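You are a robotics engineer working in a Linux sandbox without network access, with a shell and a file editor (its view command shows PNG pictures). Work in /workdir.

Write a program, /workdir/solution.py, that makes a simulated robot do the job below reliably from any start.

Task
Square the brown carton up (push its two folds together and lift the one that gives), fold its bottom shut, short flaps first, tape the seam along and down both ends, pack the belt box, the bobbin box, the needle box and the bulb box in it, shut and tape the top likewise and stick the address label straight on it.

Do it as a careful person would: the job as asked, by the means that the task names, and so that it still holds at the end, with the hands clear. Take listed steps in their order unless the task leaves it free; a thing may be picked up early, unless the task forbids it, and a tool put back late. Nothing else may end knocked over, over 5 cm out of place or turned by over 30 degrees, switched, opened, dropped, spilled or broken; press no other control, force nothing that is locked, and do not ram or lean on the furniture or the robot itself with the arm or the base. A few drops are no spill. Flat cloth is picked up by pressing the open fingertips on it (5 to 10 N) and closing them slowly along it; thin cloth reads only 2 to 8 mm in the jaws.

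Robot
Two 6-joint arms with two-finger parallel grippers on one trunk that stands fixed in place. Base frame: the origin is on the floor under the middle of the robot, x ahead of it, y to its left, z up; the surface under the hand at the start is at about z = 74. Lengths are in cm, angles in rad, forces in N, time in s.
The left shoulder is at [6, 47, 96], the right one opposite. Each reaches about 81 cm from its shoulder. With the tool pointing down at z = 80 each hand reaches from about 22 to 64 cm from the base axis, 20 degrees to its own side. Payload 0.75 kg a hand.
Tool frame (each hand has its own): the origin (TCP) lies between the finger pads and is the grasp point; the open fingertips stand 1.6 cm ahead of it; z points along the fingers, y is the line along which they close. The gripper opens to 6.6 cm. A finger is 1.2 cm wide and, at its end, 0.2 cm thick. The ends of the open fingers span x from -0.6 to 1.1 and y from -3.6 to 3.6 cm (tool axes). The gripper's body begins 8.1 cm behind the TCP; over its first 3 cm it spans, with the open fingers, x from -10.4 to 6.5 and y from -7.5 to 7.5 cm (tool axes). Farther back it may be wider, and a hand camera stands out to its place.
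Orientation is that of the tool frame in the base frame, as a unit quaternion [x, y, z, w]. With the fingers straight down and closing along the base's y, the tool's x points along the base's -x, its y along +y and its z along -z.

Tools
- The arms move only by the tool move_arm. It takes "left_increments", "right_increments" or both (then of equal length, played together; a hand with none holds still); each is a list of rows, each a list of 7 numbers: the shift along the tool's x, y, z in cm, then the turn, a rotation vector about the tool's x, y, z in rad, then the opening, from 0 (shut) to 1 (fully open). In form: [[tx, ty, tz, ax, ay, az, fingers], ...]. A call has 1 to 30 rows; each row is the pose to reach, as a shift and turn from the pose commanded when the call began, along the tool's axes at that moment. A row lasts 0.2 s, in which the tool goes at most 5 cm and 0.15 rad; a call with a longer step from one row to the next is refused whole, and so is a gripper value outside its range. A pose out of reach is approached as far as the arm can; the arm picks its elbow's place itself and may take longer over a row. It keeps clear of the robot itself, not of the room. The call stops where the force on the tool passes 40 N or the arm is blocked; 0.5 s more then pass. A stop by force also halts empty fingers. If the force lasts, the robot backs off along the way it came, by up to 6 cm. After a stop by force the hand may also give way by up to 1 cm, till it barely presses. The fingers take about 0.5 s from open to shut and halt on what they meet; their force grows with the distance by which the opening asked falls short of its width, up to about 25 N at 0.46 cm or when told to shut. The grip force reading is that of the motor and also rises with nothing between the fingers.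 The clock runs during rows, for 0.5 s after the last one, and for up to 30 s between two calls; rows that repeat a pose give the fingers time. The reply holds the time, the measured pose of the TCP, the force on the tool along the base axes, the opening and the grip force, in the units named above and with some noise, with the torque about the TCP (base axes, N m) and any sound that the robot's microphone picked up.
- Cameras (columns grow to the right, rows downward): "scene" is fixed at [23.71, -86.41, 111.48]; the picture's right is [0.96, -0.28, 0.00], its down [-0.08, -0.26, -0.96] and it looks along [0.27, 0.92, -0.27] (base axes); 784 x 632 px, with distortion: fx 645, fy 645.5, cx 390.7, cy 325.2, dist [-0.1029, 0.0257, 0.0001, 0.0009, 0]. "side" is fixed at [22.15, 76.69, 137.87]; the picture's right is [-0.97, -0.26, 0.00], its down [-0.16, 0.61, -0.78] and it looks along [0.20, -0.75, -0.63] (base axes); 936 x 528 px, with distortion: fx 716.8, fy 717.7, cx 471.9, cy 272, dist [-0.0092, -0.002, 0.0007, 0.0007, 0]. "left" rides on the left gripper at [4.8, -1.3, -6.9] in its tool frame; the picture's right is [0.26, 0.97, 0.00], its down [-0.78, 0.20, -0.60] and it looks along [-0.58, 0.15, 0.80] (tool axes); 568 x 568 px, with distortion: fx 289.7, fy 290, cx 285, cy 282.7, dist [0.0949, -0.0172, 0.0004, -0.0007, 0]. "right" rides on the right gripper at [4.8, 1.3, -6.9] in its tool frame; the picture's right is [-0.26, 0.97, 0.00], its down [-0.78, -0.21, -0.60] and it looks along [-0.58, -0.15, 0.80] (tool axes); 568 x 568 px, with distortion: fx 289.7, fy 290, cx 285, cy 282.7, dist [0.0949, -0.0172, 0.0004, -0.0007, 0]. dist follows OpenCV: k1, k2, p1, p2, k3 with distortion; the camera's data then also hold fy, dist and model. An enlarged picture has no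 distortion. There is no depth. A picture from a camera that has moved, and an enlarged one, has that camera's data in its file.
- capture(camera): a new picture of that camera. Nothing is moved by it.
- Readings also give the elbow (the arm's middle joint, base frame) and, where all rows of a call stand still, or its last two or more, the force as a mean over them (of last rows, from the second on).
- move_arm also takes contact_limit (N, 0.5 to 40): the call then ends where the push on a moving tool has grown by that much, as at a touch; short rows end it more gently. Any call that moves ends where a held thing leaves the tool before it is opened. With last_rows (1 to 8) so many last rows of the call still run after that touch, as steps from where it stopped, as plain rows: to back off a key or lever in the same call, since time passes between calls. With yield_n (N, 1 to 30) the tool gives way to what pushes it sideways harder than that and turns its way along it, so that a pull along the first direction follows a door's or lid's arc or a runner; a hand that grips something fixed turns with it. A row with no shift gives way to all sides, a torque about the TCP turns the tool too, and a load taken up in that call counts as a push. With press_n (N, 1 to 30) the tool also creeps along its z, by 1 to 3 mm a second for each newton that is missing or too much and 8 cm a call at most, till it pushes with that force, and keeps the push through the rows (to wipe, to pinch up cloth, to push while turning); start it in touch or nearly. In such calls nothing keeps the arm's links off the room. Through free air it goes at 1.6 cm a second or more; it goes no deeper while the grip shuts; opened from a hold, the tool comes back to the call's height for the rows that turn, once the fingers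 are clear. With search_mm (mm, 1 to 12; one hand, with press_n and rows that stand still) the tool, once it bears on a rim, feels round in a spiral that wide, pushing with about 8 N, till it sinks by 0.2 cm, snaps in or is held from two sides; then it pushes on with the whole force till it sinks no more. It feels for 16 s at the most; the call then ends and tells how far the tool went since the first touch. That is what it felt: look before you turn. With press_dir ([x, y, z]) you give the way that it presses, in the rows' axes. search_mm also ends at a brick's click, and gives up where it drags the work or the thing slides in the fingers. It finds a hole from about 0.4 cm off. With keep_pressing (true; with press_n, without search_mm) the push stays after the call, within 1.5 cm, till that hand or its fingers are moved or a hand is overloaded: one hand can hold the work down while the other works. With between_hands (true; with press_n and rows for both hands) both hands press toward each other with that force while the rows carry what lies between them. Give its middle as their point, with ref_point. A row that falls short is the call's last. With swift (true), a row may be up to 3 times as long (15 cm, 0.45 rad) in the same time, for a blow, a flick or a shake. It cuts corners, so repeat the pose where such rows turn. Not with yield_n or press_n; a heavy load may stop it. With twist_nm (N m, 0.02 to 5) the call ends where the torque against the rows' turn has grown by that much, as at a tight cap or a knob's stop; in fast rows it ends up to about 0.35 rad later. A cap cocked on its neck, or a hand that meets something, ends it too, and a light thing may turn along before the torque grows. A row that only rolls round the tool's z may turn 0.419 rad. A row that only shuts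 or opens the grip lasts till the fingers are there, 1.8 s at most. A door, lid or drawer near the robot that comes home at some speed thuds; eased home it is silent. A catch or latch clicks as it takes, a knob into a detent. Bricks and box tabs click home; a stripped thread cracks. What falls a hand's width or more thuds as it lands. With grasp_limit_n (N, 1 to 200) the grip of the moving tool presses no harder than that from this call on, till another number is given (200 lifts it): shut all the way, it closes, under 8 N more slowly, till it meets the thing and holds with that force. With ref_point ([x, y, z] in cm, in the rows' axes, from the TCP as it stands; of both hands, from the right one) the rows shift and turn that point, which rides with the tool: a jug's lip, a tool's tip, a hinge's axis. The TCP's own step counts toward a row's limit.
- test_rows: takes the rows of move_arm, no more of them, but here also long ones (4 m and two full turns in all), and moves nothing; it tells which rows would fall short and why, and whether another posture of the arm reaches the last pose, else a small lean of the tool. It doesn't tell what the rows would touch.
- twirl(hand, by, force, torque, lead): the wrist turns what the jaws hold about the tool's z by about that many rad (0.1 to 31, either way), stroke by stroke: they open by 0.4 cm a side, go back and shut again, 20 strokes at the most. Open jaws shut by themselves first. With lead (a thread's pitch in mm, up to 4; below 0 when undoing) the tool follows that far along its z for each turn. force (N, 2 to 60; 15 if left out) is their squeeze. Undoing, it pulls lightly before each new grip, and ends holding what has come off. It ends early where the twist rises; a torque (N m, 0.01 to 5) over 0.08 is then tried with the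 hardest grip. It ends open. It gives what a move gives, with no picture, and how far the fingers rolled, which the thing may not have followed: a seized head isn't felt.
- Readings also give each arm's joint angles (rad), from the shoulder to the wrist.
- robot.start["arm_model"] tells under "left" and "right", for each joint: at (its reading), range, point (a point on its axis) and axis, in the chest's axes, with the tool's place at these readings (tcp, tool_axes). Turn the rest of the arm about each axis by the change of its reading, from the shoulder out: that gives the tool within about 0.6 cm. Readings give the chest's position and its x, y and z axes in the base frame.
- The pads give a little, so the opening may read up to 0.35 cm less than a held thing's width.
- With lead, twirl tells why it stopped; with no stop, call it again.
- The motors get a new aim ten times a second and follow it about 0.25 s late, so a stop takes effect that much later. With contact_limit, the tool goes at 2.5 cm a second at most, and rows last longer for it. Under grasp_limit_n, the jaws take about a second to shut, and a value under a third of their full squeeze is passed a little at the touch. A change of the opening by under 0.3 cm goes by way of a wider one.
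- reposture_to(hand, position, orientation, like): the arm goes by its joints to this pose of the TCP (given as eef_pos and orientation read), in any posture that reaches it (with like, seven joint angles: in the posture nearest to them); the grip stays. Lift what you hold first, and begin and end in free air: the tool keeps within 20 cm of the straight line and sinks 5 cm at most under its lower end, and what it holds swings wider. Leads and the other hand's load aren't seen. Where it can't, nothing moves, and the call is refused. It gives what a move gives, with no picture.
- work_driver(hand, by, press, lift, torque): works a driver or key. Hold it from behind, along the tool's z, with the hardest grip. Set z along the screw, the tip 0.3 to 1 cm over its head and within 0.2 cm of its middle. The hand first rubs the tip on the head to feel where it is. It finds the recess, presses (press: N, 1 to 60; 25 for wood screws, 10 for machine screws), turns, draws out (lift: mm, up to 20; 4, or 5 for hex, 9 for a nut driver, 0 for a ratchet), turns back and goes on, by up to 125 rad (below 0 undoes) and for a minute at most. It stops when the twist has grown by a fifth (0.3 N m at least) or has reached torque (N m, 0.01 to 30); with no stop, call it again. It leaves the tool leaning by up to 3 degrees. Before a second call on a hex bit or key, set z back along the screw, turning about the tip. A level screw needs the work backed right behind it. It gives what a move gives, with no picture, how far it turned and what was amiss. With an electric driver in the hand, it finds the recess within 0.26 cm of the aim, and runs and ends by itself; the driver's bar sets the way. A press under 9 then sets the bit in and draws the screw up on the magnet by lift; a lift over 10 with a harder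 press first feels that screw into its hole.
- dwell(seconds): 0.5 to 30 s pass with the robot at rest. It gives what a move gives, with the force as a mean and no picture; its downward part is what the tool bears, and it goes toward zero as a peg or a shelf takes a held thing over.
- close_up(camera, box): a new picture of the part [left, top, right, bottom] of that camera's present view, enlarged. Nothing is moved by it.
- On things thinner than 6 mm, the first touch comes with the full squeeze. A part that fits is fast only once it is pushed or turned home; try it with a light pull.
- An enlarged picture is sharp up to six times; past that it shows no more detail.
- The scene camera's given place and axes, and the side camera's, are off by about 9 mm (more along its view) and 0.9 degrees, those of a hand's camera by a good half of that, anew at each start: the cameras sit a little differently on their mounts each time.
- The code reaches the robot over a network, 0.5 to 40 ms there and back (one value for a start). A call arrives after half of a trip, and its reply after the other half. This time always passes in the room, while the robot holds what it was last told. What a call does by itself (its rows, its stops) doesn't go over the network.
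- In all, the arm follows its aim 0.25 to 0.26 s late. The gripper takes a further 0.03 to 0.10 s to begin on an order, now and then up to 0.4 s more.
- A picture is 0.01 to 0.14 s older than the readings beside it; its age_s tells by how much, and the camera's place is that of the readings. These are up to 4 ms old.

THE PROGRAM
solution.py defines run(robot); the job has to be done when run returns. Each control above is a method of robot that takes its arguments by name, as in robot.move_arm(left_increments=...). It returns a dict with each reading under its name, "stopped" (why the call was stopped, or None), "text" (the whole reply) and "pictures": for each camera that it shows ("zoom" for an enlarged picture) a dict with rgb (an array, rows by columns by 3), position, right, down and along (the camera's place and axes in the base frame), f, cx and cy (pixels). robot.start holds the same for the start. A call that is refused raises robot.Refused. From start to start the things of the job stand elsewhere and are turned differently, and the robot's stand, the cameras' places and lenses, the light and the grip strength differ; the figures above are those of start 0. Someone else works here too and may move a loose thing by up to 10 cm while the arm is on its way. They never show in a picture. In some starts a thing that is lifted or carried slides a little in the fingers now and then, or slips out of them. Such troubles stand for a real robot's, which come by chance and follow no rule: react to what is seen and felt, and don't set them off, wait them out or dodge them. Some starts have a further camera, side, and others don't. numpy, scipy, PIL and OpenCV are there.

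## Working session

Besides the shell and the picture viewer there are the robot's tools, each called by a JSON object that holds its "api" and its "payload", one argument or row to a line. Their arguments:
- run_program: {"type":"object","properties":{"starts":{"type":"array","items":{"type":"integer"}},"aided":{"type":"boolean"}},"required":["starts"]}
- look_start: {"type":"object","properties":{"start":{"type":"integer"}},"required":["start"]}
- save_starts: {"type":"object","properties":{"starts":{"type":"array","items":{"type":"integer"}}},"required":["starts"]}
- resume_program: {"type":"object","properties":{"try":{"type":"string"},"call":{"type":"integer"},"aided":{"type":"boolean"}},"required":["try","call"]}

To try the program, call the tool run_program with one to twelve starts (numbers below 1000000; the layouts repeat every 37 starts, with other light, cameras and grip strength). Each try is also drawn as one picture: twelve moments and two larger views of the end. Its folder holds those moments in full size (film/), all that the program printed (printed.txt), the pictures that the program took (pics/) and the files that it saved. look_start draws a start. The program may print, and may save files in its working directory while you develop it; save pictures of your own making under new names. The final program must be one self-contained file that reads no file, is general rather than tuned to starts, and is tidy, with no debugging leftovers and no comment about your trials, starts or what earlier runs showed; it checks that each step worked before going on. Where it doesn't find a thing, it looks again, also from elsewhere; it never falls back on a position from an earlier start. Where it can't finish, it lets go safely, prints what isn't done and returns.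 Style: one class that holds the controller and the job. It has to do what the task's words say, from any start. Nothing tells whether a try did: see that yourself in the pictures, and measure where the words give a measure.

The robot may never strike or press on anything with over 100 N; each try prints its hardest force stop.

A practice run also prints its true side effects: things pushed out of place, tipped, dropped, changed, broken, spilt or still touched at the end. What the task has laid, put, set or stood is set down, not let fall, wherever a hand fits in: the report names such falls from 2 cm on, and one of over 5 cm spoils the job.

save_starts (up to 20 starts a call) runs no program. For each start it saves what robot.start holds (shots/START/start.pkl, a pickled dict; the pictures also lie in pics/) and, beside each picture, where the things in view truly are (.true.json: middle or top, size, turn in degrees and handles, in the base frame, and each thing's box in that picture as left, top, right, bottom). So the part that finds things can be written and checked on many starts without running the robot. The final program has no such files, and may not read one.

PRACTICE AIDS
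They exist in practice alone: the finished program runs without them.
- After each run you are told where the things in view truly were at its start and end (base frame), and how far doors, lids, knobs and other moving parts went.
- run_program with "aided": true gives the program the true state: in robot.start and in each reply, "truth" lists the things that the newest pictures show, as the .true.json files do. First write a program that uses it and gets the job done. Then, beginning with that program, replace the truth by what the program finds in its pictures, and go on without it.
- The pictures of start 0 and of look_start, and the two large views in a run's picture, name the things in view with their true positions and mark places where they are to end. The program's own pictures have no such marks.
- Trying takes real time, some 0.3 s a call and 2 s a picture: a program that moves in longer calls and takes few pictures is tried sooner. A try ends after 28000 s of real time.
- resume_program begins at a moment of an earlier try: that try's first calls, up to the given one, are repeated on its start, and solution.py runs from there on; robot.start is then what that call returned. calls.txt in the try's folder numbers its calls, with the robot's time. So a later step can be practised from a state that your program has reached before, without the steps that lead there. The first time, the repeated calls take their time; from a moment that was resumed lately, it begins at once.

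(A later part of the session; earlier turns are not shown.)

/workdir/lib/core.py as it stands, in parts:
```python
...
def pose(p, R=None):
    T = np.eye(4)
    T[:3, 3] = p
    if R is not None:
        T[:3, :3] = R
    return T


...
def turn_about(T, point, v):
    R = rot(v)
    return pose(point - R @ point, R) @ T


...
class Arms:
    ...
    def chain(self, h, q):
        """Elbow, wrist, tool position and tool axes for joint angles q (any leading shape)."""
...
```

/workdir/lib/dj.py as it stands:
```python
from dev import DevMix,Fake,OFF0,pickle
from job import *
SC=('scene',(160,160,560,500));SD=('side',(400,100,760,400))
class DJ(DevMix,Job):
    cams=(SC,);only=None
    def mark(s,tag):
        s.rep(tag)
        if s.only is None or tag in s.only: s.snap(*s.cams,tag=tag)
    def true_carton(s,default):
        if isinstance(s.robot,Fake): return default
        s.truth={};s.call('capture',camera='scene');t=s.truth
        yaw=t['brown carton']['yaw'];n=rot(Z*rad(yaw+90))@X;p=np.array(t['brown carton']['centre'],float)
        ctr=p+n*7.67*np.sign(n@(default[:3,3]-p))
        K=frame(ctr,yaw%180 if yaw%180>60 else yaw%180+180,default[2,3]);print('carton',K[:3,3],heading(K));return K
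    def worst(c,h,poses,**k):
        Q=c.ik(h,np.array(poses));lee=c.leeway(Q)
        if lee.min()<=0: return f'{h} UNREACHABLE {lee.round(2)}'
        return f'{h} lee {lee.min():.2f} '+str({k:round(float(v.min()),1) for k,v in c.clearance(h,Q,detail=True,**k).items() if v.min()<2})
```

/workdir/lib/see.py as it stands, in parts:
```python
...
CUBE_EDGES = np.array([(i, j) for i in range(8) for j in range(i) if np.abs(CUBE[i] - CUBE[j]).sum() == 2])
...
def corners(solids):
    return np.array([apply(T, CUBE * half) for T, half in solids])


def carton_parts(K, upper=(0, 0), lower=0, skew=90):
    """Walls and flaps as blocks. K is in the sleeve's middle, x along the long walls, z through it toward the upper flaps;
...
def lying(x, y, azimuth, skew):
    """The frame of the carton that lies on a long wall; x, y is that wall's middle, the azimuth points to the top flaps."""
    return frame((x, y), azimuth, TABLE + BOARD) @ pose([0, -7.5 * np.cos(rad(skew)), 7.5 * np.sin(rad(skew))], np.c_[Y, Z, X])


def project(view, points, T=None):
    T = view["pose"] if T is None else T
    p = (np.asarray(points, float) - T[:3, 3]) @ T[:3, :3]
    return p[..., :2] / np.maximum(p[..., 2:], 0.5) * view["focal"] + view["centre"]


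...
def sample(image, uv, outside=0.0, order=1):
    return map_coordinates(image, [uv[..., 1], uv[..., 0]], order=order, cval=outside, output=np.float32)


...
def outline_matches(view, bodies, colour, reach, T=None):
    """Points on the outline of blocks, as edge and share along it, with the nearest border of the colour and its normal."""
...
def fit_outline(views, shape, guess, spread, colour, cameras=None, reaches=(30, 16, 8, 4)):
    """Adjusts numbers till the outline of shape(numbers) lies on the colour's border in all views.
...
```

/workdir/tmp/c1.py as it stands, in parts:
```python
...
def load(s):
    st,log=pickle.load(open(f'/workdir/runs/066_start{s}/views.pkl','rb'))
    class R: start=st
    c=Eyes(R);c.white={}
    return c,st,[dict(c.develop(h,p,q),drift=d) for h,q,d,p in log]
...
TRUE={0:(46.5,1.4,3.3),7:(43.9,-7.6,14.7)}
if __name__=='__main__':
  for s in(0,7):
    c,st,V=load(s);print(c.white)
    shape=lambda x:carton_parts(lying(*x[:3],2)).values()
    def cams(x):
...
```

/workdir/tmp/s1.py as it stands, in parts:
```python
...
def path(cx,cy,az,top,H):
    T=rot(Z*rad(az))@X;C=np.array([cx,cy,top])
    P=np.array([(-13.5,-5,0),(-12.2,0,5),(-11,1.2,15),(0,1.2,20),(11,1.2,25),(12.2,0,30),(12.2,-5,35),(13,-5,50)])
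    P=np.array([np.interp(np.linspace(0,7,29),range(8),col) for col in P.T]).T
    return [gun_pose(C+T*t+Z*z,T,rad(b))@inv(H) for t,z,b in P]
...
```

```bash
cd /workdir; for r in 059 060; do echo "=== $r"; cat runs/${r}_start0/solution.py; done; cat lib/job0.py; cat shots/0/pics/*scene*.true.json 2>/dev/null | head -80; ls shots/0 shots/0/pics
```

```text
=== 059
import sys; sys.path.insert(0,'/workdir/lib')
from job0 import *
SC=('scene',(160,100,700,600));SD=('side',(350,0,750,300))
def run(robot):
    c=Dev(robot).setup('058_start0/back')
    try: job(c)
    finally: c.sheet(4,400)
def job(c):
    K0=frame((41.8,-7.5),147,86.6);K1=frame((38,-2),180,95);K2=frame((39,2),180,79.3)
    F=pose([0,0,0],rot(Y*np.pi))
    def hands(K,d,gap,force):
        R=axes(Y*np.cos(rad(d))-Z*np.sin(rad(d)),X);n=K[:3,1];az=np.degrees(np.arctan2(-n[1],-n[0]))
        o={LEFT:K@tip(-Y*(8.2+gap)+X*1-Z*.5,R),RIGHT:tip(apply(K,Y*(8.2+gap)+X*1-Z*.5),lean(90+(az-90)*.25,35))}
        return {h:c.loaded(h,o[h],n*force*s) for h,s in zip(HANDS,(1,-1))}
    def go(way,gap=0,force=8,**k):
        ok=c.move(**{h:[hands(K,d,gap,force)[h] for K,d in way] for h in HANDS},**k);c.rep(ok)
    drop(c,'carton');c.solids['carton']=block(apply(K0,[0,0,-3.7]),[22.7,15.7,18],K0[:3,:3])
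    D=38
    for h in HANDS: c.travel(h,hands(K0,D,1,0)[h],opening=float(h==LEFT),margin=1.5)
    c.settle(*HANDS);c.snap(SC,tag='in');c.save('in');c.rep()
    go([(K0,D)],force=0,speed=4);go([(K0,D)],speed=4,hold=1)
    go([(shift(K0,Z*3),D)],speed=6);c.snap(SC,tag='lift')
    go([(blend(shift(K0,Z*3),K1,s),35) for s in(.33,.67,1)]);c.snap(SC,tag='mid')
    for aa in((15,30,45),(60,75,90),(105,120,135),(150,165,180)):
        go([(K1@pose([0,0,0],rot(Y*rad(a))),35*np.cos(rad(a))) for a in aa]);c.snap(SC,tag=str(aa[-1]))
    go([(blend(K1,shift(K2,Z*3),s)@F,-35) for s in(.5,1)]);c.snap(SC,tag='low');print(c.truth.get('brown carton'))
    go([(shift(K2,-Z*.3)@F,-35)],speed=4,hold=1);go([(K2@F,-35)],force=0);go([(K2@F,-35)],force=0,gap=2);c.snap(SC,tag='set');c.save('set')
=== 060
import sys; sys.path.insert(0,'/workdir/lib')
from job0 import *
SC=('scene',(160,160,560,500));SD=('side',(400,100,760,400))
def run(robot):
    c=Dev(robot).setup('059_start0/set')
    try: job(c)
    finally: c.sheet(4,400)
BOX={'needle':((33.5,30.6),2,(7,4,2.4)),'bobbin':((43.8,26.5),-89,(9.5,4.5,2.8)),'belt':((52.2,27.6),-84,(11,5,3)),'bulb':((34.1,22.1),7,(6.8,3.4,3.4))}
def job(c):
    K=frame((39.35,2.5),181,79.3);dry=isinstance(c.robot,Fake)
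    drop(c,'carton');c.solids.update(parts(K));c.solids['tray']=block([42.3,26.9,74.6],[30,20,1.2],rot(Z*rad(4)))
    for n,(p,a,s) in BOX.items(): c.solids['box '+n]=block([*p,74.4+s[2]/2],s,rot(Z*rad(a)))
    def W(h,phi,up=0):
        s=-1 if h==LEFT else 1
        return tip(apply(flap(K,1,s,phi),[0,-.5,5.5])+Z*up,K[:3,:3]@lean(-90*s,55))
    c.move(left=shift(c.goal(LEFT),Z*4+Y*2),right=shift(c.goal(RIGHT),Z*4-Y*2))
    for h in HANDS: c.travel(h,W(h,25,4),opening=0,margin=1.5)
    c.settle(*HANDS)
    c.move(**{h:W(h,25) for h in HANDS});c.rep('in');c.snap(SC,tag='in')
    c.move(**{h:[W(h,f) for f in(0,-25,-50,-75)] for h in HANDS},hold=5);c.rep('out');c.snap(SC,tag='out')
    c.move(**{h:[W(h,-45),W(h,-15),W(h,-10,6)] for h in HANDS});c.snap(SC,SD,tag='free')
    c.solids.update(parts(K,0,-35));c.travel(RIGHT,tip([35,-30,100],lean(30,70)),opening=1);c.save('spread')
    for name,slot,side,e,tilt,floor in(('needle',6.3,1.9,1,24,0),('bobbin',-6.3,1.3,1.6,24,0),('belt',0,1,1.9,0,0),('bulb',0,1.9,1,0,3)):
        p,a,s=BOX[name];B=frame(p,a,74.4+s[2]/2)
        G=tip([e,0,s[2]/2-1.6],lean(0,70));own=c.solids.pop('box '+name);op=min(1,(s[1]+1.8)/6.6)
        print(name,'pick',worst(c,LEFT,[shift(B@G,Z*z) for z in(0,3,8)],opening=op))
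        lift=(s[1]*np.sin(rad(tilt))+s[2]*np.cos(rad(tilt)))/2
        P=K@pose([slot,side,-4.55+floor+lift+.2],rot(Y*rad(-tilt*np.sign(slot)))@rot(Z*np.pi/2))
        print(name,'place',worst(c,LEFT,[shift(P@G,Z*z) for z in(0,3,6,9,12,15,19)],opening=(s[1]+.8)/6.6))
        c.solids['box '+name]=own
        c.travel(LEFT,shift(B@G,Z*5),opening=op,margin=1.5);c.settle(LEFT);c.solids.pop('box '+name)
        c.move(left=B@G,speed=5);c.move(grip={LEFT:0},hold=5,grasp_limit_n=12);c.rep('grip',[LEFT])
        c.move(left=shift(B@G,Z*6));c.load[LEFT]=np.array([[*apply(inv(G),[x,0,0]),2.6] for x in(-s[0]/2+2,0,s[0]/2-2)])
        I=shift(P@G,-K[:3,0]*slot*.3);c.travel(LEFT,shift(I,Z*18),margin=1.5);c.settle(LEFT);c.snap(SD,tag='over');print(c.truth.get(name+' box'),apply(c.at(LEFT)@inv(G),[0,0,0]))
        c.move(left=[shift(I,Z*2),shift(P@G,Z*1),P@G],hold=1);c.rep('down',[LEFT]);c.snap(SD,tag='down');print(c.truth.get(name+' box'),P[:3,3])
        c.move(grip={LEFT:(s[1]+.8)/6.6},hold=2);c.load[LEFT]=np.zeros((0,4));c.move(left=[shift(P@G,Z*2.5),shift(I,Z*5),shift(I,Z*17)]);c.snap('left',tag='up');print(c.truth.get(name+' box'))
        c.solids['box '+name]=block(apply(K,[slot,side,-4.55+floor+s[2]/2]),s,K[:3,:3]@rot(Z*np.pi/2));c.save(name)
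from dev import *
HALF=np.array([11.17,7.67]);HINGE=(4.7,5.1)
def frame(xy,az,z): return pose([*xy,z],rot(Z*rad(az)))
def flap(K,axis,sign,phi):
    """frame at the hinge's middle: x along the hinge, y out of the outer face, z toward the free edge"""
    n=np.eye(3)[axis]*sign;f=rad(phi)
    return K@pose(n*HALF[axis]+Z*HINGE[axis],axes(Z*np.cos(f)-n*np.sin(f),n*np.cos(f)+Z*np.sin(f)))
def parts(K,short=0,long=0):
    o={}
    for axis in(0,1):
        for sign in(-1,1):
            F=flap(K,axis,sign,0);w=2*HALF[1-axis]
            o[f'carton wall {axis}{sign}']=block(apply(F,[0,0,-5]),[w,.35,10],F[:3,:3])
            F=flap(K,axis,sign,(short,long)[axis])
            o[f'carton flap {axis}{sign}']=block(apply(F,[0,0,3.75]),[w,.35,7.5],F[:3,:3])
    return o
def drop(c,prefix):
    for k in[k for k in c.solids if k.startswith(prefix)]: del c.solids[k]
def true_carton(c,default):
    t=c.truth
    if 'brown carton' not in t: return default
    yaw=t['brown carton']['yaw'];n=rot(Z*rad(yaw+90))@X;p=np.array(t['brown carton']['centre'],float)
    ins=t.get('brown carton inside')
    if ins: ctr=np.array([*ins['top'][:2],p[2]])
    else: ctr=p+n*7.67*np.sign(n@(default[:3,3]-p))
    return pose(ctr,rot(Z*rad(yaw%180 if yaw%180>60 else yaw%180+180)))
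def worst(c,h,poses,**k):
    Q=c.ik(h,np.array(poses));lee=c.leeway(Q)
    if lee.min()<=0: return f'{h} UNREACHABLE {lee.round(2)}'
    return f'{h} lee {lee.min():.2f} '+str({k:round(float(v.min()),1) for k,v in c.clearance(h,Q,detail=True,**k).items() if v.min()<2})
{"time_s": 0.0, "things": [{"name": "brown carton", "centre": [46.5, 1.4, 74.2], "size": [22.0, 10.1, 0.4], "yaw": -87.0, "tilt": 0, "foot_top_z": [74.0, 74.3]}, {"name": "belt box", "centre": [52.2, 27.6, 75.9], "size": [11.0, 5.0, 3.0], "yaw": -84.0, "tilt": 0, "foot_top_z": [74.4, 77.4], "box": [347, 323, 392, 356]}, {"name": "brown carton inside", "top": [42.0, 1.1, 81.8], "size": [20.8, 13.8], "yaw": -87.0}, {"name": "bobbin box", "centre": [43.8, 26.5, 75.8], "size": [9.5, 4.5, 2.8], "yaw": -89.0, "tilt": 0, "foot_top_z": [74.4, 77.2], "box": [309, 330, 343, 361]}, {"name": "needle box", "centre": [33.5, 30.6, 75.6], "size": [7.0, 4.0, 2.4], "yaw": 2.0, "tilt": 0, "foot_top_z": [74.4, 76.8], "box": [248, 335, 288, 356]}, {"name": "bulb box", "centre": [34.1, 22.1, 76.1], "size": [6.8, 3.4, 3.4], "yaw": 7.0, "tilt": 0, "foot_top_z": [74.4, 77.8], "box": [254, 342, 298, 370]}, {"name": "address label", "centre": [67.2, -27.2, 81.5], "size": [7.6, 11.4, 0.0], "yaw": -101.0, "tilt": 0, "foot_top_z": [81.4, 81.6], "box": [550, 393, 669, 425]}, {"name": "brown carton back bottom flap", "centre": [38.5, -14.1, 75.1], "handles": [[35.7, -17.8, 75.1]], "moves": "turns", "axis": [0.06, -1.0, 0.0], "pivot": [42.3, -13.9, 75.1], "now": 0.0, "shut_open": [90.0, 0.0], "box": [298, 409, 402, 492]}, {"name": "brown carton right bottom flap", "centre": [39.0, -17.6, 74.4], "handles": [[35.9, -15.4, 74.4]], "moves": "turns", "axis": [-0.06, 1.0, -0.03], "pivot": [42.9, -17.4, 74.4], "now": -0.0, "shut_open": [90.0, 0.0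], "box": [340, 480, 406, 495]}, {"name": "brown carton back wall", "centre": [47.3, -13.6, 75.1], "moves": "turns", "axis": [-1.0, -0.06, 0.0], "pivot": [47.9, -24.6, 74.9], "now": 178.0, "shut_open": [90.0, 0.0], "box": [349, 398, 486, 481]}, {"name": "brown carton front bottom flap", "centre": [37.6, 0.9, 74.2], "handles": [[34.4, 4.2, 74.2]], "moves": "turns", "axis": [-0.06, 1.0, 0.0], "pivot": [41.4, 1.1, 74.2], "now": 0.0, "shut_open": [90.0, 0.0], "box": [279, 386, 311, 443]}, {"name": "brown carton right wall", "centre": [47.5, -17.1, 74.4], "moves": "turns", "axis": [-1.0, -0.06, 0.0], "pivot": [47.1, -9.6, 74.3], "now": 2.0, "shut_open": [90.0, 0.0], "box": [406, 467, 483, 484]}, {"name": "brown carton left bottom flap", "centre": [37.8, 4.4, 74.8], "handles": [[35.0, 1.8, 74.9]], "moves": "turns", "axis": [0.06, -1.0, 0.03], "pivot": [41.6, 4.6, 74.8], "now": 0.0, "shut_open": [90.0, 0.0], "box": [281, 378, 351, 416]}, {"name": "order tray", "centre": [42.3, 26.9, 74.6], "size": [20.0, 30.0, 1.2], "yaw": -86.0, "tilt": 0, "foot_top_z": [74.0, 75.2], "box": [231, 330, 410, 381]}, {"name": "brown carton left wall", "centre": [46.3, 4.9, 74.8], "moves": "turns", "axis": [-1.0, -0.06, 0.0], "pivot": [46.7, -2.6, 74.9], "now": 2.0, "shut_open": [90.0, 0.0], "box": [327, 371, 413, 408]}, {"name": "brown carton back top flap", "centre": [56.2, -13.1, 75.1], "handles": [[59.2, -12.9, 75.1]], "moves": "turns", "axis": [-0.06, 1.0, 0.0], "pivot": [52.4, -13.3, 75.1], "now": 0.0, "shut_open": [90.0, 0.0], "box": [417, 393, 539, 465]}]}shots/0:
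pics
start.pkl

shots/0/pics:
000_left.json
000_left.png
000_left.true.json
000_right.json
000_right.png
000_right.true.json
000_scene.json
000_scene.png
000_scene.true.json
000_side.json
000_side.png
000_side.true.json
```

```bash
cd /workdir; sed -i 's/carton_parts(lying(\*x\[:3\],2)).values()/carton_parts(lying(*x[:3],2),skew=2).values()/' tmp/c1.py; python tmp/c1.py
```

```text
{'left': array([164., 161., 150.], dtype=float32), 'right': array([154., 157., 152.], dtype=float32)}
2.719679117202759
[45.86  0.94  2.52] (46.5, 1.4, 3.3) [11379 12615]
[ 0.01 -0.45  0.21  1.57  0.84 -0.43] [-0.16  0.14 -0.79] [0.38 0.16 0.16]
[-1.07 -0.18  0.23  0.75  3.79 -3.03] [ 0.23 -0.4  -0.09] [-0.22 -0.02 -0.16]
[0.8 0.9 0.9 0.9 0.9 0.9 1.  1.  1.  0.8 0.7 0.7 1.  0.9 0.9 0.9 0.8 0.7 0.9 0.7 0.8 0.9 0.8 0.8 0.7 0.7 0.8 0.8 0.8 0.9 0.6 0.7 0.9 1.  0.9 1.  0.7 0.9 0.9 0.9 0.8 0.8 1.  1.  1.  1.  1.  0.9 1.
 1.  1.  1.  1.  1.  0.9 1.  1.  1.  1.  1.  1.  1.  1.  1.  0.8 1.  1.  1.  1.  1.  1.  0.9 1.  1.  0.8 1.  1.  1.  1.  0.8 0.9 1.  0.8 0.5]
{'left': array([181., 176., 165.], dtype=float32), 'right': array([134., 132., 124.], dtype=float32)}
2.4581878185272217
[43.56 -7.33 14.64] (43.9, -7.6, 14.7) [11777 12339]
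[ 0.34  0.32 -0.32 -1.52  1.39  1.88] [-0.11  0.26  0.28] [-0.28 -0.17 -0.17]
[ 0.66  0.   -0.14 -0.76  0.58  2.05] [ 0.28 -0.3   0.66] [-0.74  0.19  0.16]
[0.9 1.  0.9 1.  1.  1.  1.  1.  1.  0.8 1.  1.  1.  1.  1.  0.9 0.9 1.  1.  0.9 0.9 0.9 1.  1.  0.8 0.8 1.  1.  0.9 1.  1.  1.  1.  1.  1.  0.9 0.9 0.9 0.9 0.8 1.  1.  0.7 0.9 0.9 1.  1.  1.  1.
 0.9 0.9 1.  1.  1.  1.  1.  1.  1.  1.  1.  1.  1.  1.  1.  1.  1.  1.  1.  1.  1.  1.  1.  1.  1.  0.9 0.9 1.  1.  1.  0.9 0.9 0.9 0.8 0.9]
```

View /workdir/tmp/m.png

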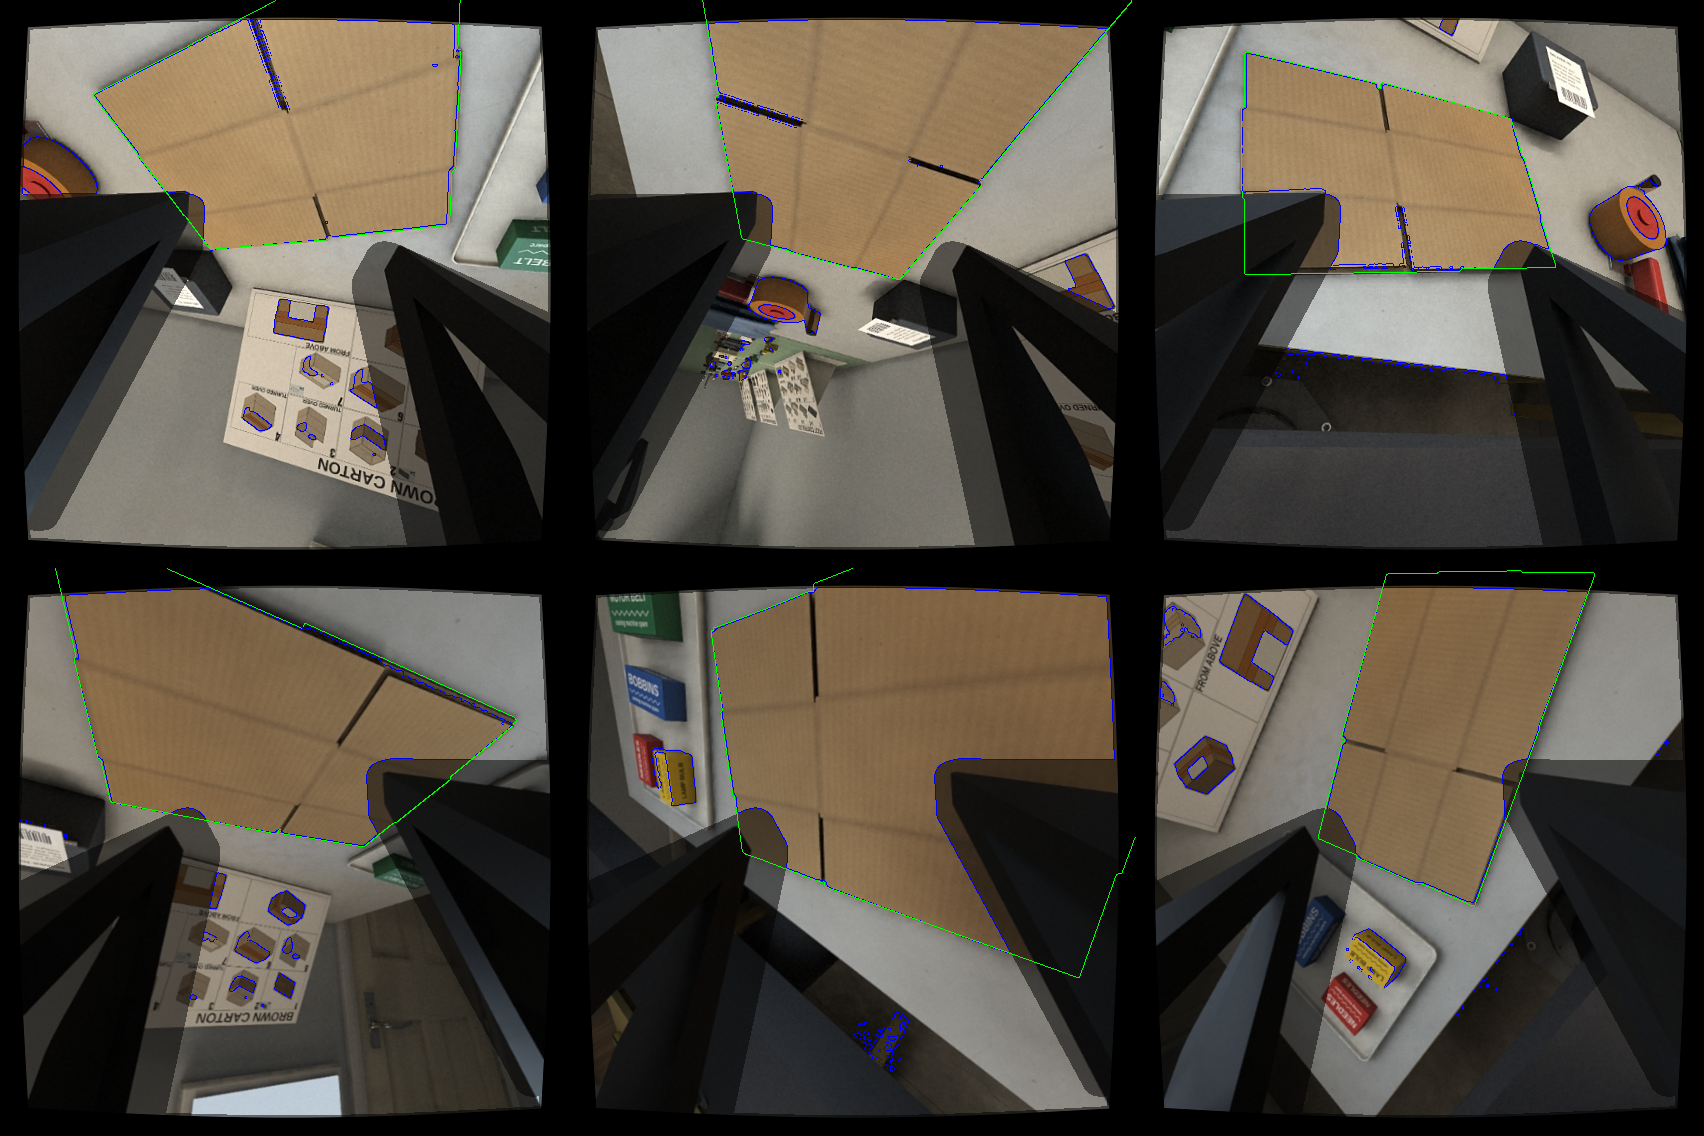

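```bash
cd /workdir; cat > tmp/c2.py <<'E'
import sys; sys.path.insert(0,'/workdir/tmp')
from c1 import *
def torque(c,h,q):
    def U(q):
        e,w,p,R=c.chain(h,q)
        return 9.81*(0.8*(e[2]*.6)+0.75*(e[2]+w[2])/2+0.9*(p+R@[-2,0,-12])[2])/100
    return np.array([-(U(q+d)-U(q-d))/2e-4 for d in np.eye(6)*1e-4])
def study(s,use):
    c,st,V=load(s)
    for v in V: v['tau']=torque(c,v['camera'],v['joints'])
    groups={'carton':([*TRUE[s]],[3,3,5]),'geo':([.7,.4,4.75,5.1,7.5,2],[.3,.3,.2,.2,.3,.3]),
      'off':(np.zeros(12),np.tile(rad([1.5,1.5,1.5,3,3,3]),2)),'mount':(np.zeros(12),np.tile(np.r_[[.4]*3,rad([.5]*3)],2)),
      'flex':(np.zeros(6),rad([1,1,1,3,3,10])),'lash':(np.zeros(6),rad([1]*6)),'drift':(np.zeros(6),rad([1]*6)),'base':(np.zeros(6),[.5]*6),'focal':(np.zeros(2),[.01]*2),'gain':(np.zeros(12),[.02]*12),'tilt':(np.zeros(4),rad([1]*4))}
    names=['carton','off','mount']+use
    guess=np.concatenate([groups[n][0] for n in names]);spread=np.concatenate([groups[n][1] for n in names])
    def P(x):
        o={n:np.array(g[0],float) for n,g in groups.items()};i=0
        for n in names: k=len(groups[n][0]);o[n]=x[i:i+k];i+=k
        return o
    def shape(x):
        p=P(x);g=p['geo'];see.FLAP_INSET=g[:2];see.HINGE=g[2:4];see.FLAP=g[4]
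        return carton_parts(lying(*p['carton'],g[5]),skew=g[5]).values()
    def cams(x):
        p=P(x);o=[]
        for v in V:
            h=v['camera'];i=HANDS.index(h);m=p['mount'][6*i:6*i+6]
            q=v['joints']*(1+p['gain'][6*i:6*i+6])+p['off'][6*i:6*i+6]+p['flex']*v['tau']+p['lash']*np.tanh(v['tau']/.03)+p['drift']*v['drift']
            T=c.fk(h,q)@c.mount[h]@pose(m[:3],rot(m[3:]));T=turn_about(T,c.shoulder[h],np.r_[p['tilt'][2*i:2*i+2],0]);T[:3,3]+=p['base'][3*i:3*i+3];o.append(T)
        return o
    x,q=fit_outline(V,shape,guess,spread,'brown',cams,(30,16,8,4,4))
    B=corners(shape(x));r=[]
    for v,T in zip(V,cams(x)):
        e,sh,b,n,_=outline_matches(v,B,'brown',4,T);ends=B[:,CUBE_EDGES].reshape(-1,2,3)
        r.append(((project(v,ends[e,0]+(ends[e,1]-ends[e,0])*sh[:,None],T)-b)*n).sum(1))
    r=np.concatenate(r);p=P(x);print(s,use,'median',np.median(np.abs(r)).round(3),'mean',r.mean().round(2),q.sum(0))
    for n in names: print('    ',n,np.degrees(p[n]) if n in('off','flex','lash','drift','tilt') else p[n])
if __name__=='__main__':
  for use in (['geo'],['geo','flex'],['geo','lash'],['geo','drift'],['geo','base','tilt'],['geo','gain'],['geo','flex','lash','drift']):
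    for s in(0,7): study(s,use)
E
python tmp/c2.py
```

```text
0 ['geo'] median 0.447 mean 0.06 [11540 12591]
     carton [45.83  0.95  2.52]
     off [ 0.02 -0.35  0.18  1.58  0.85 -0.42 -1.   -0.07  0.17  0.76  3.77 -2.94]
     mount [-0.18  0.09 -0.77  0.01  0.    0.    0.22 -0.4  -0.04 -0.   -0.   -0.  ]
     geo [0.75 0.79 4.7  5.12 7.47 1.8 ]
7 ['geo'] median 0.374 mean 0.01 [12129 12317]
     carton [43.53 -7.33 14.64]
     off [ 0.36  0.33 -0.3  -1.51  1.39  1.89  0.71  0.02 -0.13 -0.75  0.59  2.07]
     mount [-0.14  0.19  0.33 -0.01 -0.   -0.    0.25 -0.34  0.71 -0.01  0.    0.  ]
     geo [0.75 0.79 4.72 5.13 7.44 2.02]
0 ['geo', 'flex'] median 0.43 mean 0.04 [11531 12582]
     carton [45.81  0.94  2.47]
     off [ 0.05 -0.27  0.18  1.58  0.87 -0.43 -1.01 -0.    0.2   0.77  3.8  -2.88]
     mount [-0.19  0.1  -0.84  0.    0.    0.    0.24 -0.38 -0.11 -0.   -0.   -0.  ]
     geo [0.75 0.78 4.7  5.11 7.48 1.85]
     flex [ 0.    0.   -0.02 -0.1  -0.17 -0.29]
7 ['geo', 'flex'] median 0.375 mean 0.0 [12164 12347]
     carton [43.55 -7.33 14.62]
     off [ 0.35  0.37 -0.23 -1.52  1.4   1.86  0.7   0.05 -0.06 -0.74  0.6   2.07]
     mount [-0.14  0.2   0.31 -0.01 -0.   -0.    0.25 -0.35  0.71 -0.01  0.    0.  ]
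     geo [0.75 0.79 4.71 5.12 7.45 2.03]
     flex [ 0.    0.   -0.03 -0.06  0.05  0.19]
0 ['geo', 'lash'] median 0.441 mean 0.05 [11555 12605]
     carton [45.83  0.97  2.5 ]
     off [ 0.02 -0.23  0.09  1.59  0.87 -0.43 -0.99  0.02  0.09  0.76  3.78 -2.91]
     mount [-0.19  0.09 -0.81  0.    0.    0.    0.23 -0.39 -0.05 -0.   -0.   -0.  ]
     geo [0.74 0.79 4.71 5.13 7.46 1.8 ]
     lash [ 0.   -0.09  0.08 -0.   -0.03 -0.01]
7 ['geo', 'lash'] median 0.374 mean 0.0 [12137 12322]
     carton [43.55 -7.32 14.62]
     off [ 0.35  0.26 -0.21 -1.52  1.39  1.87  0.7  -0.05 -0.04 -0.75  0.59  2.07]
     mount [-0.14  0.2   0.31 -0.01 -0.   -0.    0.25 -0.34  0.71 -0.01  0.    0.  ]
     geo [0.75 0.79 4.7  5.11 7.46 2.03]
     lash [ 0.    0.09 -0.11 -0.02  0.    0.01]
0 ['geo', 'drift'] median 0.444 mean 0.06 [11562 12593]
     carton [45.84  0.95  2.51]
     off [ 0.02 -0.35  0.17  1.58  0.85 -0.43 -1.01 -0.09  0.18  0.75  3.76 -2.94]
     mount [-0.18  0.09 -0.77  0.01  0.    0.    0.22 -0.39 -0.03 -0.   -0.   -0.  ]
     geo [0.75 0.79 4.71 5.12 7.47 1.8 ]
     drift [-0.    0.01 -0.   -0.   -0.01 -0.01]
7 ['geo', 'drift'] median 0.373 mean 0.01 [12111 12307]
     carton [43.52 -7.34 14.64]
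     off [ 0.36  0.32 -0.3  -1.51  1.4   1.91  0.72  0.01 -0.12 -0.75  0.59  2.08]
     mount [-0.14  0.19  0.34 -0.01 -0.   -0.    0.26 -0.35  0.71 -0.01  0.    0.  ]
     geo [0.76 0.8  4.73 5.14 7.44 2.01]
     drift [ 0.   -0.   -0.01 -0.01 -0.   -0.  ]
0 ['geo', 'base', 'tilt'] median 0.404 mean 0.04 [11545 12502]
     carton [45.57  1.03  2.59]
     off [ 0.13 -0.02  0.03  1.55  0.81 -0.45 -0.42  0.49  0.04  0.82  3.73 -2.49]
     mount [-0.13  0.03 -0.65  0.01  0.    0.    0.2  -0.41 -0.05 -0.    0.   -0.  ]
     geo [0.75 0.79 4.7  5.11 7.45 2.03]
     base [-0.03  0.39  0.15  0.06 -0.38 -0.05]
     tilt [-0.45  0.33  0.19 -0.49]
7 ['geo', 'base', 'tilt'] median 0.366 mean 0.01 [12174 12361]
     carton [43.65 -7.32 14.56]
     off [ 0.17  0.04 -0.21 -1.54  1.44  1.6   0.43  0.25 -0.19 -0.77  0.57  1.87]
     mount [-0.14  0.21  0.31 -0.01 -0.   -0.    0.25 -0.33  0.7  -0.01  0.    0.  ]
     geo [0.76 0.79 4.7  5.12 7.45 1.99]
     base [ 0.02 -0.15 -0.05 -0.02  0.14  0.02]
     tilt [0.03 0.3  0.23 0.04]
0 ['geo', 'gain'] median 0.416 mean 0.03 [11502 12533]
     carton [45.62  0.9   2.51]
     off [-0.12 -0.7  -0.29  1.6   0.81 -0.3  -1.06 -0.25 -0.01  0.77  3.69 -2.83]
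     mount [-0.14  0.09 -0.68  0.01  0.    0.    0.24 -0.39 -0.1  -0.   -0.   -0.  ]
     geo [0.74 0.76 4.7  5.12 7.47 1.89]
     gain [ 0.01  0.01  0.01 -0.    0.   -0.    0.    0.01  0.    0.    0.    0.  ]
7 ['geo', 'gain'] median 0.366 mean -0.01 [12111 12289]
     carton [43.52 -7.42 14.57]
     off [ 0.2   0.17 -0.52 -1.52  1.38  1.88  0.59 -0.09 -0.16 -0.75  0.57  2.09]
     mount [-0.14  0.13  0.45 -0.01 -0.   -0.    0.25 -0.34  0.69 -0.01  0.    0.  ]
     geo [0.75 0.78 4.72 5.15 7.43 2.09]
     gain [ 0.  0.  0.  0.  0. -0.  0.  0.  0.  0.  0. -0.]
0 ['geo', 'flex', 'lash', 'drift'] median 0.422 mean 0.04 [11539 12584]
     carton [45.83  0.96  2.49]
     off [ 0.02 -0.18  0.1   1.59  0.88 -0.44 -1.01  0.03  0.14  0.78  3.79 -2.91]
     mount [-0.18  0.1  -0.87  0.    0.    0.    0.23 -0.39 -0.08 -0.   -0.   -0.  ]
     geo [0.75 0.78 4.71 5.12 7.47 1.84]
     flex [ 0.    0.   -0.03 -0.23 -0.05 -0.72]
     lash [ 0.   -0.07  0.11  0.04 -0.03  0.04]
     drift [ 0.   -0.   -0.   -0.01 -0.01 -0.  ]
7 ['geo', 'flex', 'lash', 'drift'] median 0.371 mean 0.0 [12083 12274]
     carton [43.53 -7.34 14.61]
     off [ 0.37  0.24 -0.16 -1.52  1.4   1.89  0.71 -0.06  0.02 -0.74  0.6   2.11]
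     mount [-0.14  0.2   0.31 -0.01 -0.   -0.    0.26 -0.34  0.69 -0.01  0.    0.  ]
     geo [0.75 0.79 4.71 5.13 7.45 2.01]
     flex [ 0.    0.01 -0.03 -0.08  0.07  0.63]
     lash [ 0.    0.08 -0.06  0.   -0.   -0.04]
     drift [ 0.   -0.01 -0.01 -0.02 -0.    0.  ]
```

```bash
cd /workdir
cat runs/066_start0/solution.py; cat runs/038_start0/solution.py | head -40; python - <<'E'
import pickle,numpy as np
np.set_printoptions(precision=1,suppress=True,linewidth=200)
L=pickle.load(open('/workdir/tmp/layouts.pkl','rb'))
for s in range(37):
    t=L[s];tr=t['order tray'];c=np.array(tr['centre'][:2]);a=np.radians(tr['yaw']+90);R=np.array([[np.cos(a),np.sin(a)],[-np.sin(a),np.cos(a)]])
    b=[R@(np.array(t[n+' box']['centre'][:2])-c) for n in('belt','bobbin','needle','bulb')]
    print(s,'carton',np.array(t['brown carton']['centre'][:2]),round((t['brown carton']['yaw']+180)%180-90),'tray',c,round((tr['yaw']+180)%180-90),'label',np.array(t['address label']['centre'][:2]),t['address label']['yaw'],*b if s<8 or s==15 else '')
E
```

```text
import sys; sys.path.insert(0,'/workdir/lib')
from dj import *
def run(robot):
    c=DJ(robot).setup(off=False);rng=np.random.default_rng(1);dry=isinstance(robot,Fake)
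    t={x['name']:x for x in robot.start.get('truth',[])}
    k=t.get('brown carton',{'centre':[46.5,1.4,74.2],'yaw':-87});C=apply(frame(k['centre'],k['yaw']+90,75),[0,-7.5,0])
    c.solids['low']=block([45,0,77],[50,120,10]);c.solids['card']=block([80,0,88],[32,60,30])
    log=[]
    for h in HANDS:
        c.park(HANDS[h==LEFT]) if h==RIGHT else c.travel(RIGHT,tip([36,-38,103],lean(20,70)))
        Q=[]
        while len(Q)<42:
            eye=np.array([rng.uniform(20,62),OWN[h]*rng.uniform(-18,32),rng.uniform(90,118)]);d=C-eye
            if not 24<np.linalg.norm(d)<45 or -unit(d)[2]<.55: continue
            R=axes(d,rng.normal(size=3))@rot(-X*rad(rng.uniform(15,25)))
            q=c.ik(h,pose(eye,R)@inv(c.mount[h]))
            if c.leeway(q)>.1 and c.clearance(h,q)[0]>3: Q.append(q)
        while Q:
            q=Q.pop(int(np.argmin([np.abs(x-c.aim[h]).sum() for x in Q])))
            try: c.travel(h,q)
            except Stuck as e: print(e);continue
            if dry: print(h,q);continue
            r=c.call('capture',camera=h);log.append((h,c.joints(h),c.drift[h].copy(),r['pictures'][h]))
        if h==LEFT: c.travel(LEFT,tip([36,38,103],lean(-20,70)))
    if not dry: pickle.dump((robot.start,log),open('views.pkl','wb'))
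import sys; sys.path.insert(0,'/workdir/lib')
from dev import *
SC=('scene',(160,160,620,540));SD=('side',(300,100,700,400))
def run(robot):
    c=Dev(robot).setup('024_start0/u80')
    try: job(c)
    finally: c.sheet(4,400)
def job(c):
    u,v,A,B=lying(c)
    RRf=lambda a:axes(-Z*np.cos(a)+u*np.sin(a),-v);RLf=lambda a:axes(-Z*np.cos(a)-u*np.sin(a),v)
    wall=lambda O,th,r,out:O+r*(-u*np.cos(rad(th))+Z*np.sin(rad(th)))+out*(u*np.sin(rad(th))+Z*np.cos(rad(th)))
    d=-u*10-v*2;B=B+d
    c.move(left=shift(c.goal(LEFT),d),right=shift(c.goal(RIGHT),d),speed=7)
    c.move(right=[tip(wall(B,th,15,0)-Z*1.5,RRf(.45)) for th in (60,45,30)]+[tip(wall(B,30,15,0)-Z*1.5-u*3,RRf(.45))],hold=2);c.snap(SC,tag='rest')
    u,v,A,B=lying(c,((46.7,-8),6));th0=c.truth.get('brown carton right wall',{'now':32})['now']
    def fork(th,press=0,back=0):
        p=rad(np.interp(th,[30,90,165],[30,45,65]));z=u*np.cos(p)-Z*np.sin(p);R=axes(z,-np.cross(v,z)*S);w=2.0
        b=2*w*np.cos(p)/np.sin(rad(th));b=min(b,np.interp(th,[30,90,120],[4.5,3,2]))
        return tip(wall(B,th,15.2-b-press,0)-z*back,R,-np.sign(R[2,1])*w)
    for S in (-1,):
        if all(c.postures(RIGHT,fork(t)) for t in (30,90,165)):break
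    c.move(right=shift(c.goal(RIGHT),Z*8-u*2))
    c.travel(RIGHT,shift(fork(th0),-u*6.5+Z*1.5),opening=.6);c.settle(RIGHT);c.rep('pre',[RIGHT]);c.save('pre')
    c.move(right=[shift(fork(th0),-u*4),fork(th0)],left=tip(A-u*.3+Z*.3,RLf(.8)),speed=4,hold=1);c.rep('in');c.snap(SC,tag='in')
    for ths,pr in (((45,60),0),((75,90),.6)):
        c.move(right=[fork(t,pr) for t in ths],speed=5,hold=1);c.rep(ths);c.snap(SC,tag=str(ths))
    c.move(left=[shift(c.goal(LEFT),u*5+Z),shift(c.goal(LEFT),u*18+Z*15)],speed=12);c.snap(SC,tag='alone');c.save('alone')
    for ths in ((105,120,135),(150,165)):
        c.move(right=[fork(t,.6) for t in ths],speed=5,hold=1);c.rep(ths,[RIGHT]);c.snap(SC,tag=str(ths))
    c.move(right=[fork(t,-.3) for t in (150,135,120,105,90,75)]+[fork(70,-1,4)],speed=7,hold=3);c.snap(SC,tag='released');c.save('rel')
0 carton [46.5  1.4] 3 tray [42.3 26.9] 4 label [ 67.2 -27.2] -101.0 [9.9 0. ] [ 1.5 -0.5] [-8.5  4.3] [-8.5 -4.2]
1 carton [43.5 -1.1] -2 tray [40.6 22.9] 0 label [ 68.3 -31.3] -83.0 [10.  0.] [ 1.5 -0.5] [-8.4  4.3] [-8.5 -4.2]
2 carton [ 45.4 -12.1] 0 tray [41.9 18.2] 11 label [ 67.3 -37.2] -77.0 [10.  -0.1] [ 1.5 -0.5] [-8.4  4.3] [-8.6 -4.2]Traceback (most recent call last):
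  File "<stdin>", line 5, in <module>
KeyError: 'order tray'
```

```bash
cd /workdir; python - <<'E'
import pickle,json,glob,numpy as np
np.set_printoptions(precision=1,suppress=True,linewidth=200)
L={}
for s in range(40):
    L[s]={t['name']:t for f in glob.glob(f'shots/{s}/pics/*.true.json') for t in json.load(open(f))['things']}
pickle.dump(L,open('tmp/layouts.pkl','wb'))
print({n for t in L.values() for n in t})
for s in range(37):
    t=L[s];o=[s,'carton',np.array(t['brown carton']['centre'][:2]),round((t['brown carton']['yaw']+180)%180-90)]
    if 'order tray' in t:
        tr=t['order tray'];c=np.array(tr['centre'][:2]);a=np.radians(tr['yaw']+90);R=np.array([[np.cos(a),np.sin(a)],[-np.sin(a),np.cos(a)]])
        o+=['tray',c,round((tr['yaw']+180)%180-90)]
        if s in(5,15,20):o+=[R@(np.array(t[n+' box']['centre'][:2])-c) for n in('belt','bobbin','needle','bulb')]
    for n in('address label','red tape gun'):
        if n in t:o+=[n[-5:],np.array(t[n]['centre'][:2]),t[n]['yaw']]
    print(*o)
E
```

```text
{'belt box', 'brown carton left top flap', 'brown carton right wall', 'brown carton front top flap', 'bobbin box', 'brown carton inside', 'brown carton', 'brown carton back bottom flap', 'address label', 'brown carton back top flap', 'needle box', 'brown carton back wall', 'order tray', 'brown carton right bottom flap', 'brown carton right top flap', 'brown carton left wall', 'bulb box', 'brown carton front bottom flap', 'brown carton left bottom flap'}
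0 carton [46.5  1.4] 3 tray [42.3 26.9] 4 label [ 67.2 -27.2] -101.0
1 carton [43.5 -1.1] -2 tray [40.6 22.9] 0 label [ 68.3 -31.3] -83.0
2 carton [ 45.4 -12.1] 0 tray [41.9 18.2] 11 label [ 67.3 -37.2] -77.0
3 carton [49.9  3.3] -2 label [ 71.2 -20.6] -88.0
4 carton [44.6 -8.4] -1 tray [44.4 17.3] 9 label [ 69.3 -35.8] -99.0
5 carton [40.1  0.1] 11 tray [39.3 24.8] -1 [10.   0.1] [ 1.5 -0.5] [-8.5  4.2] [-8.4 -4.3] label [ 61.9 -27.4] -90.0
6 carton [43.2  4.2] 9 tray [42.8 34.2] -7 label [ 66.7 -21.8] -110.0
7 carton [43.9 -7.6] 15 label [ 67.2 -35.8] -83.0
8 carton [41.4 -3. ] 0 tray [41.9 26.9] -8 label [ 66.7 -27.9] -87.0
9 carton [44.4 -8.7] 6 label [ 65.  -36.5] -82.0
10 carton [41.4 -8. ] 0 label [ 66.8 -30.6] -87.0
11 carton [43.6  0.7] 0 tray [41.8 26.1] -6 label [ 64.3 -25.8] -98.0
12 carton [42.7  3. ] -2 tray [41.9 31.5] 1 label [ 64.3 -21.2] -85.0
13 carton [39.6  4.1] 0 tray [41.9 27.5] -1 label [ 64.1 -25.7] -83.0
14 carton [45.7 -0.9] 2 tray [43.1 25.7] 0 label [ 67.2 -27.6] -80.0
15 carton [46.3 -6.3] -1 label [ 65.7 -32.5] -88.0
16 carton [37.7 -2.9] 0 tray [39.4 23. ] 13 label [ 61.8 -31.4] -81.0
17 carton [48.5 -5.5] 4 tray [45.8 23.4] -1 label [ 73.2 -31.2] -99.0
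18 carton [40.9 11.7] 5 tray [37.7 35.9] 4 label [ 58.7 -15.1] -86.0
19 carton [43.2 -9. ] 8 tray [41.6 18.6] 0 label [ 65.7 -36.3] -92.0
20 carton [44.4 -8.4] -15 tray [43.8 17.4] 2 [10.   0.1] [ 1.5 -0.5] [-8.5  4.2] [-8.5 -4.3] label [ 67.5 -35.7] -91.0
21 carton [48.6  8.5] 1 tray [49.3 37. ] 0 label [ 69.4 -16.5] -87.0
22 carton [47.5 -1.9] -6 tray [46.7 26.2] -3 label [ 69.9 -26.5] -79.0
23 carton [45.7  6.5] 10 tray [40.9 33.7] -1 label [ 67.5 -20.4] -98.0
24 carton [43.6 -1.1] 8 tray [43.3 26.7] -2 label [ 64.5 -26. ] -81.0
25 carton [43.7 -5.8] 8 tray [44.8 21.1] -3 label [ 63.7 -30.2] -91.0
26 carton [48.5 -2.5] 7 tray [46.7 22.9] -8 label [ 72.6 -30.1] -87.0
27 carton [37.2 -3.2] -5 label [ 58.8 -30.8] -84.0
28 carton [44.6 -0.2] 4 tray [40.3 28.6] -1 label [ 66.5 -26.5] -86.0
29 carton [39.2 -0.7] 8 tray [39.4 26.6] 7 label [ 61.  -26.1] -102.0
30 carton [ 44.1 -12.6] -1 tray [42.1 17.1] 3 label [ 66.7 -35.4] -92.0
31 carton [48.1  4.3] 7 tray [48.5 30.7] 1 label [ 72.6 -21.9] -90.0
32 carton [43.5 -1.4] -3 tray [41.4 24.9] -1 label [ 65.2 -25.3] -99.0
33 carton [39.4  5.1] -9 tray [37.8 31.8] 2 label [ 58.8 -21.2] -85.0
34 carton [43.7 -2.3] 3 tray [43.6 26.9] -9 label [ 66.3 -27.5] -83.0
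35 carton [44.2  6.9] -5 tray [41.8 31.4] 0 label [ 62.8 -19.5] -90.0
36 carton [44.  -8.9] 1 label [ 65.2 -38.1] -92.0
```

```bash
cd /workdir; cat > tmp/g1.py <<'E'
import sys; sys.path.insert(0,'/workdir/tmp')
from c1 import *
out=[]
for s,G in((0,(42.3,-39,76.9)),(7,(45,-51,76.9))):
    c,st,V=load(s);x,T=pickle.load(open(f'/workdir/tmp/c1_{s}.pkl','rb'))
    sc=[]
    for v,t in zip(V,T):
        v['pose']=t;uv=project(v,np.array(G)+np.array([[-14,0,0],[0,0,0],[14,0,0],[0,6,0],[0,-6,0]]))
        sc.append((sample(v['hidden'],uv,1,0)==0).sum()-np.linalg.norm(t[:3,3]-G)/100)
    for i in np.argsort(sc)[::-1][:3]:
        v=V[i];u=project(v,G).astype(int);im=np.pad(v['rgb'][...,::-1],((110,110),(110,110),(0,0)))[u[1]:u[1]+220,u[0]:u[0]+220];out.append(cv2.resize(im,(500,500),interpolation=cv2.INTER_CUBIC));print(sc[i],v['pose'][:3,3])
cv2.imwrite('/workdir/tmp/m.png',np.vstack([np.hstack(out[:3]),np.hstack(out[3:])]))
E
python tmp/g1.py
```

```text
4.537643959722081 [31.99  2.09 95.41]
4.40448047567277 [ 44.82  14.49 102.95]
4.359922549760616 [ 32.8   17.45 105.53]
4.582266526501886 [ 42.62 -30.41 113.17]
4.521923931854553 [ 44.95 -23.42 115.95]
4.465783178700516 [33.73 -1.35 93.09]
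```

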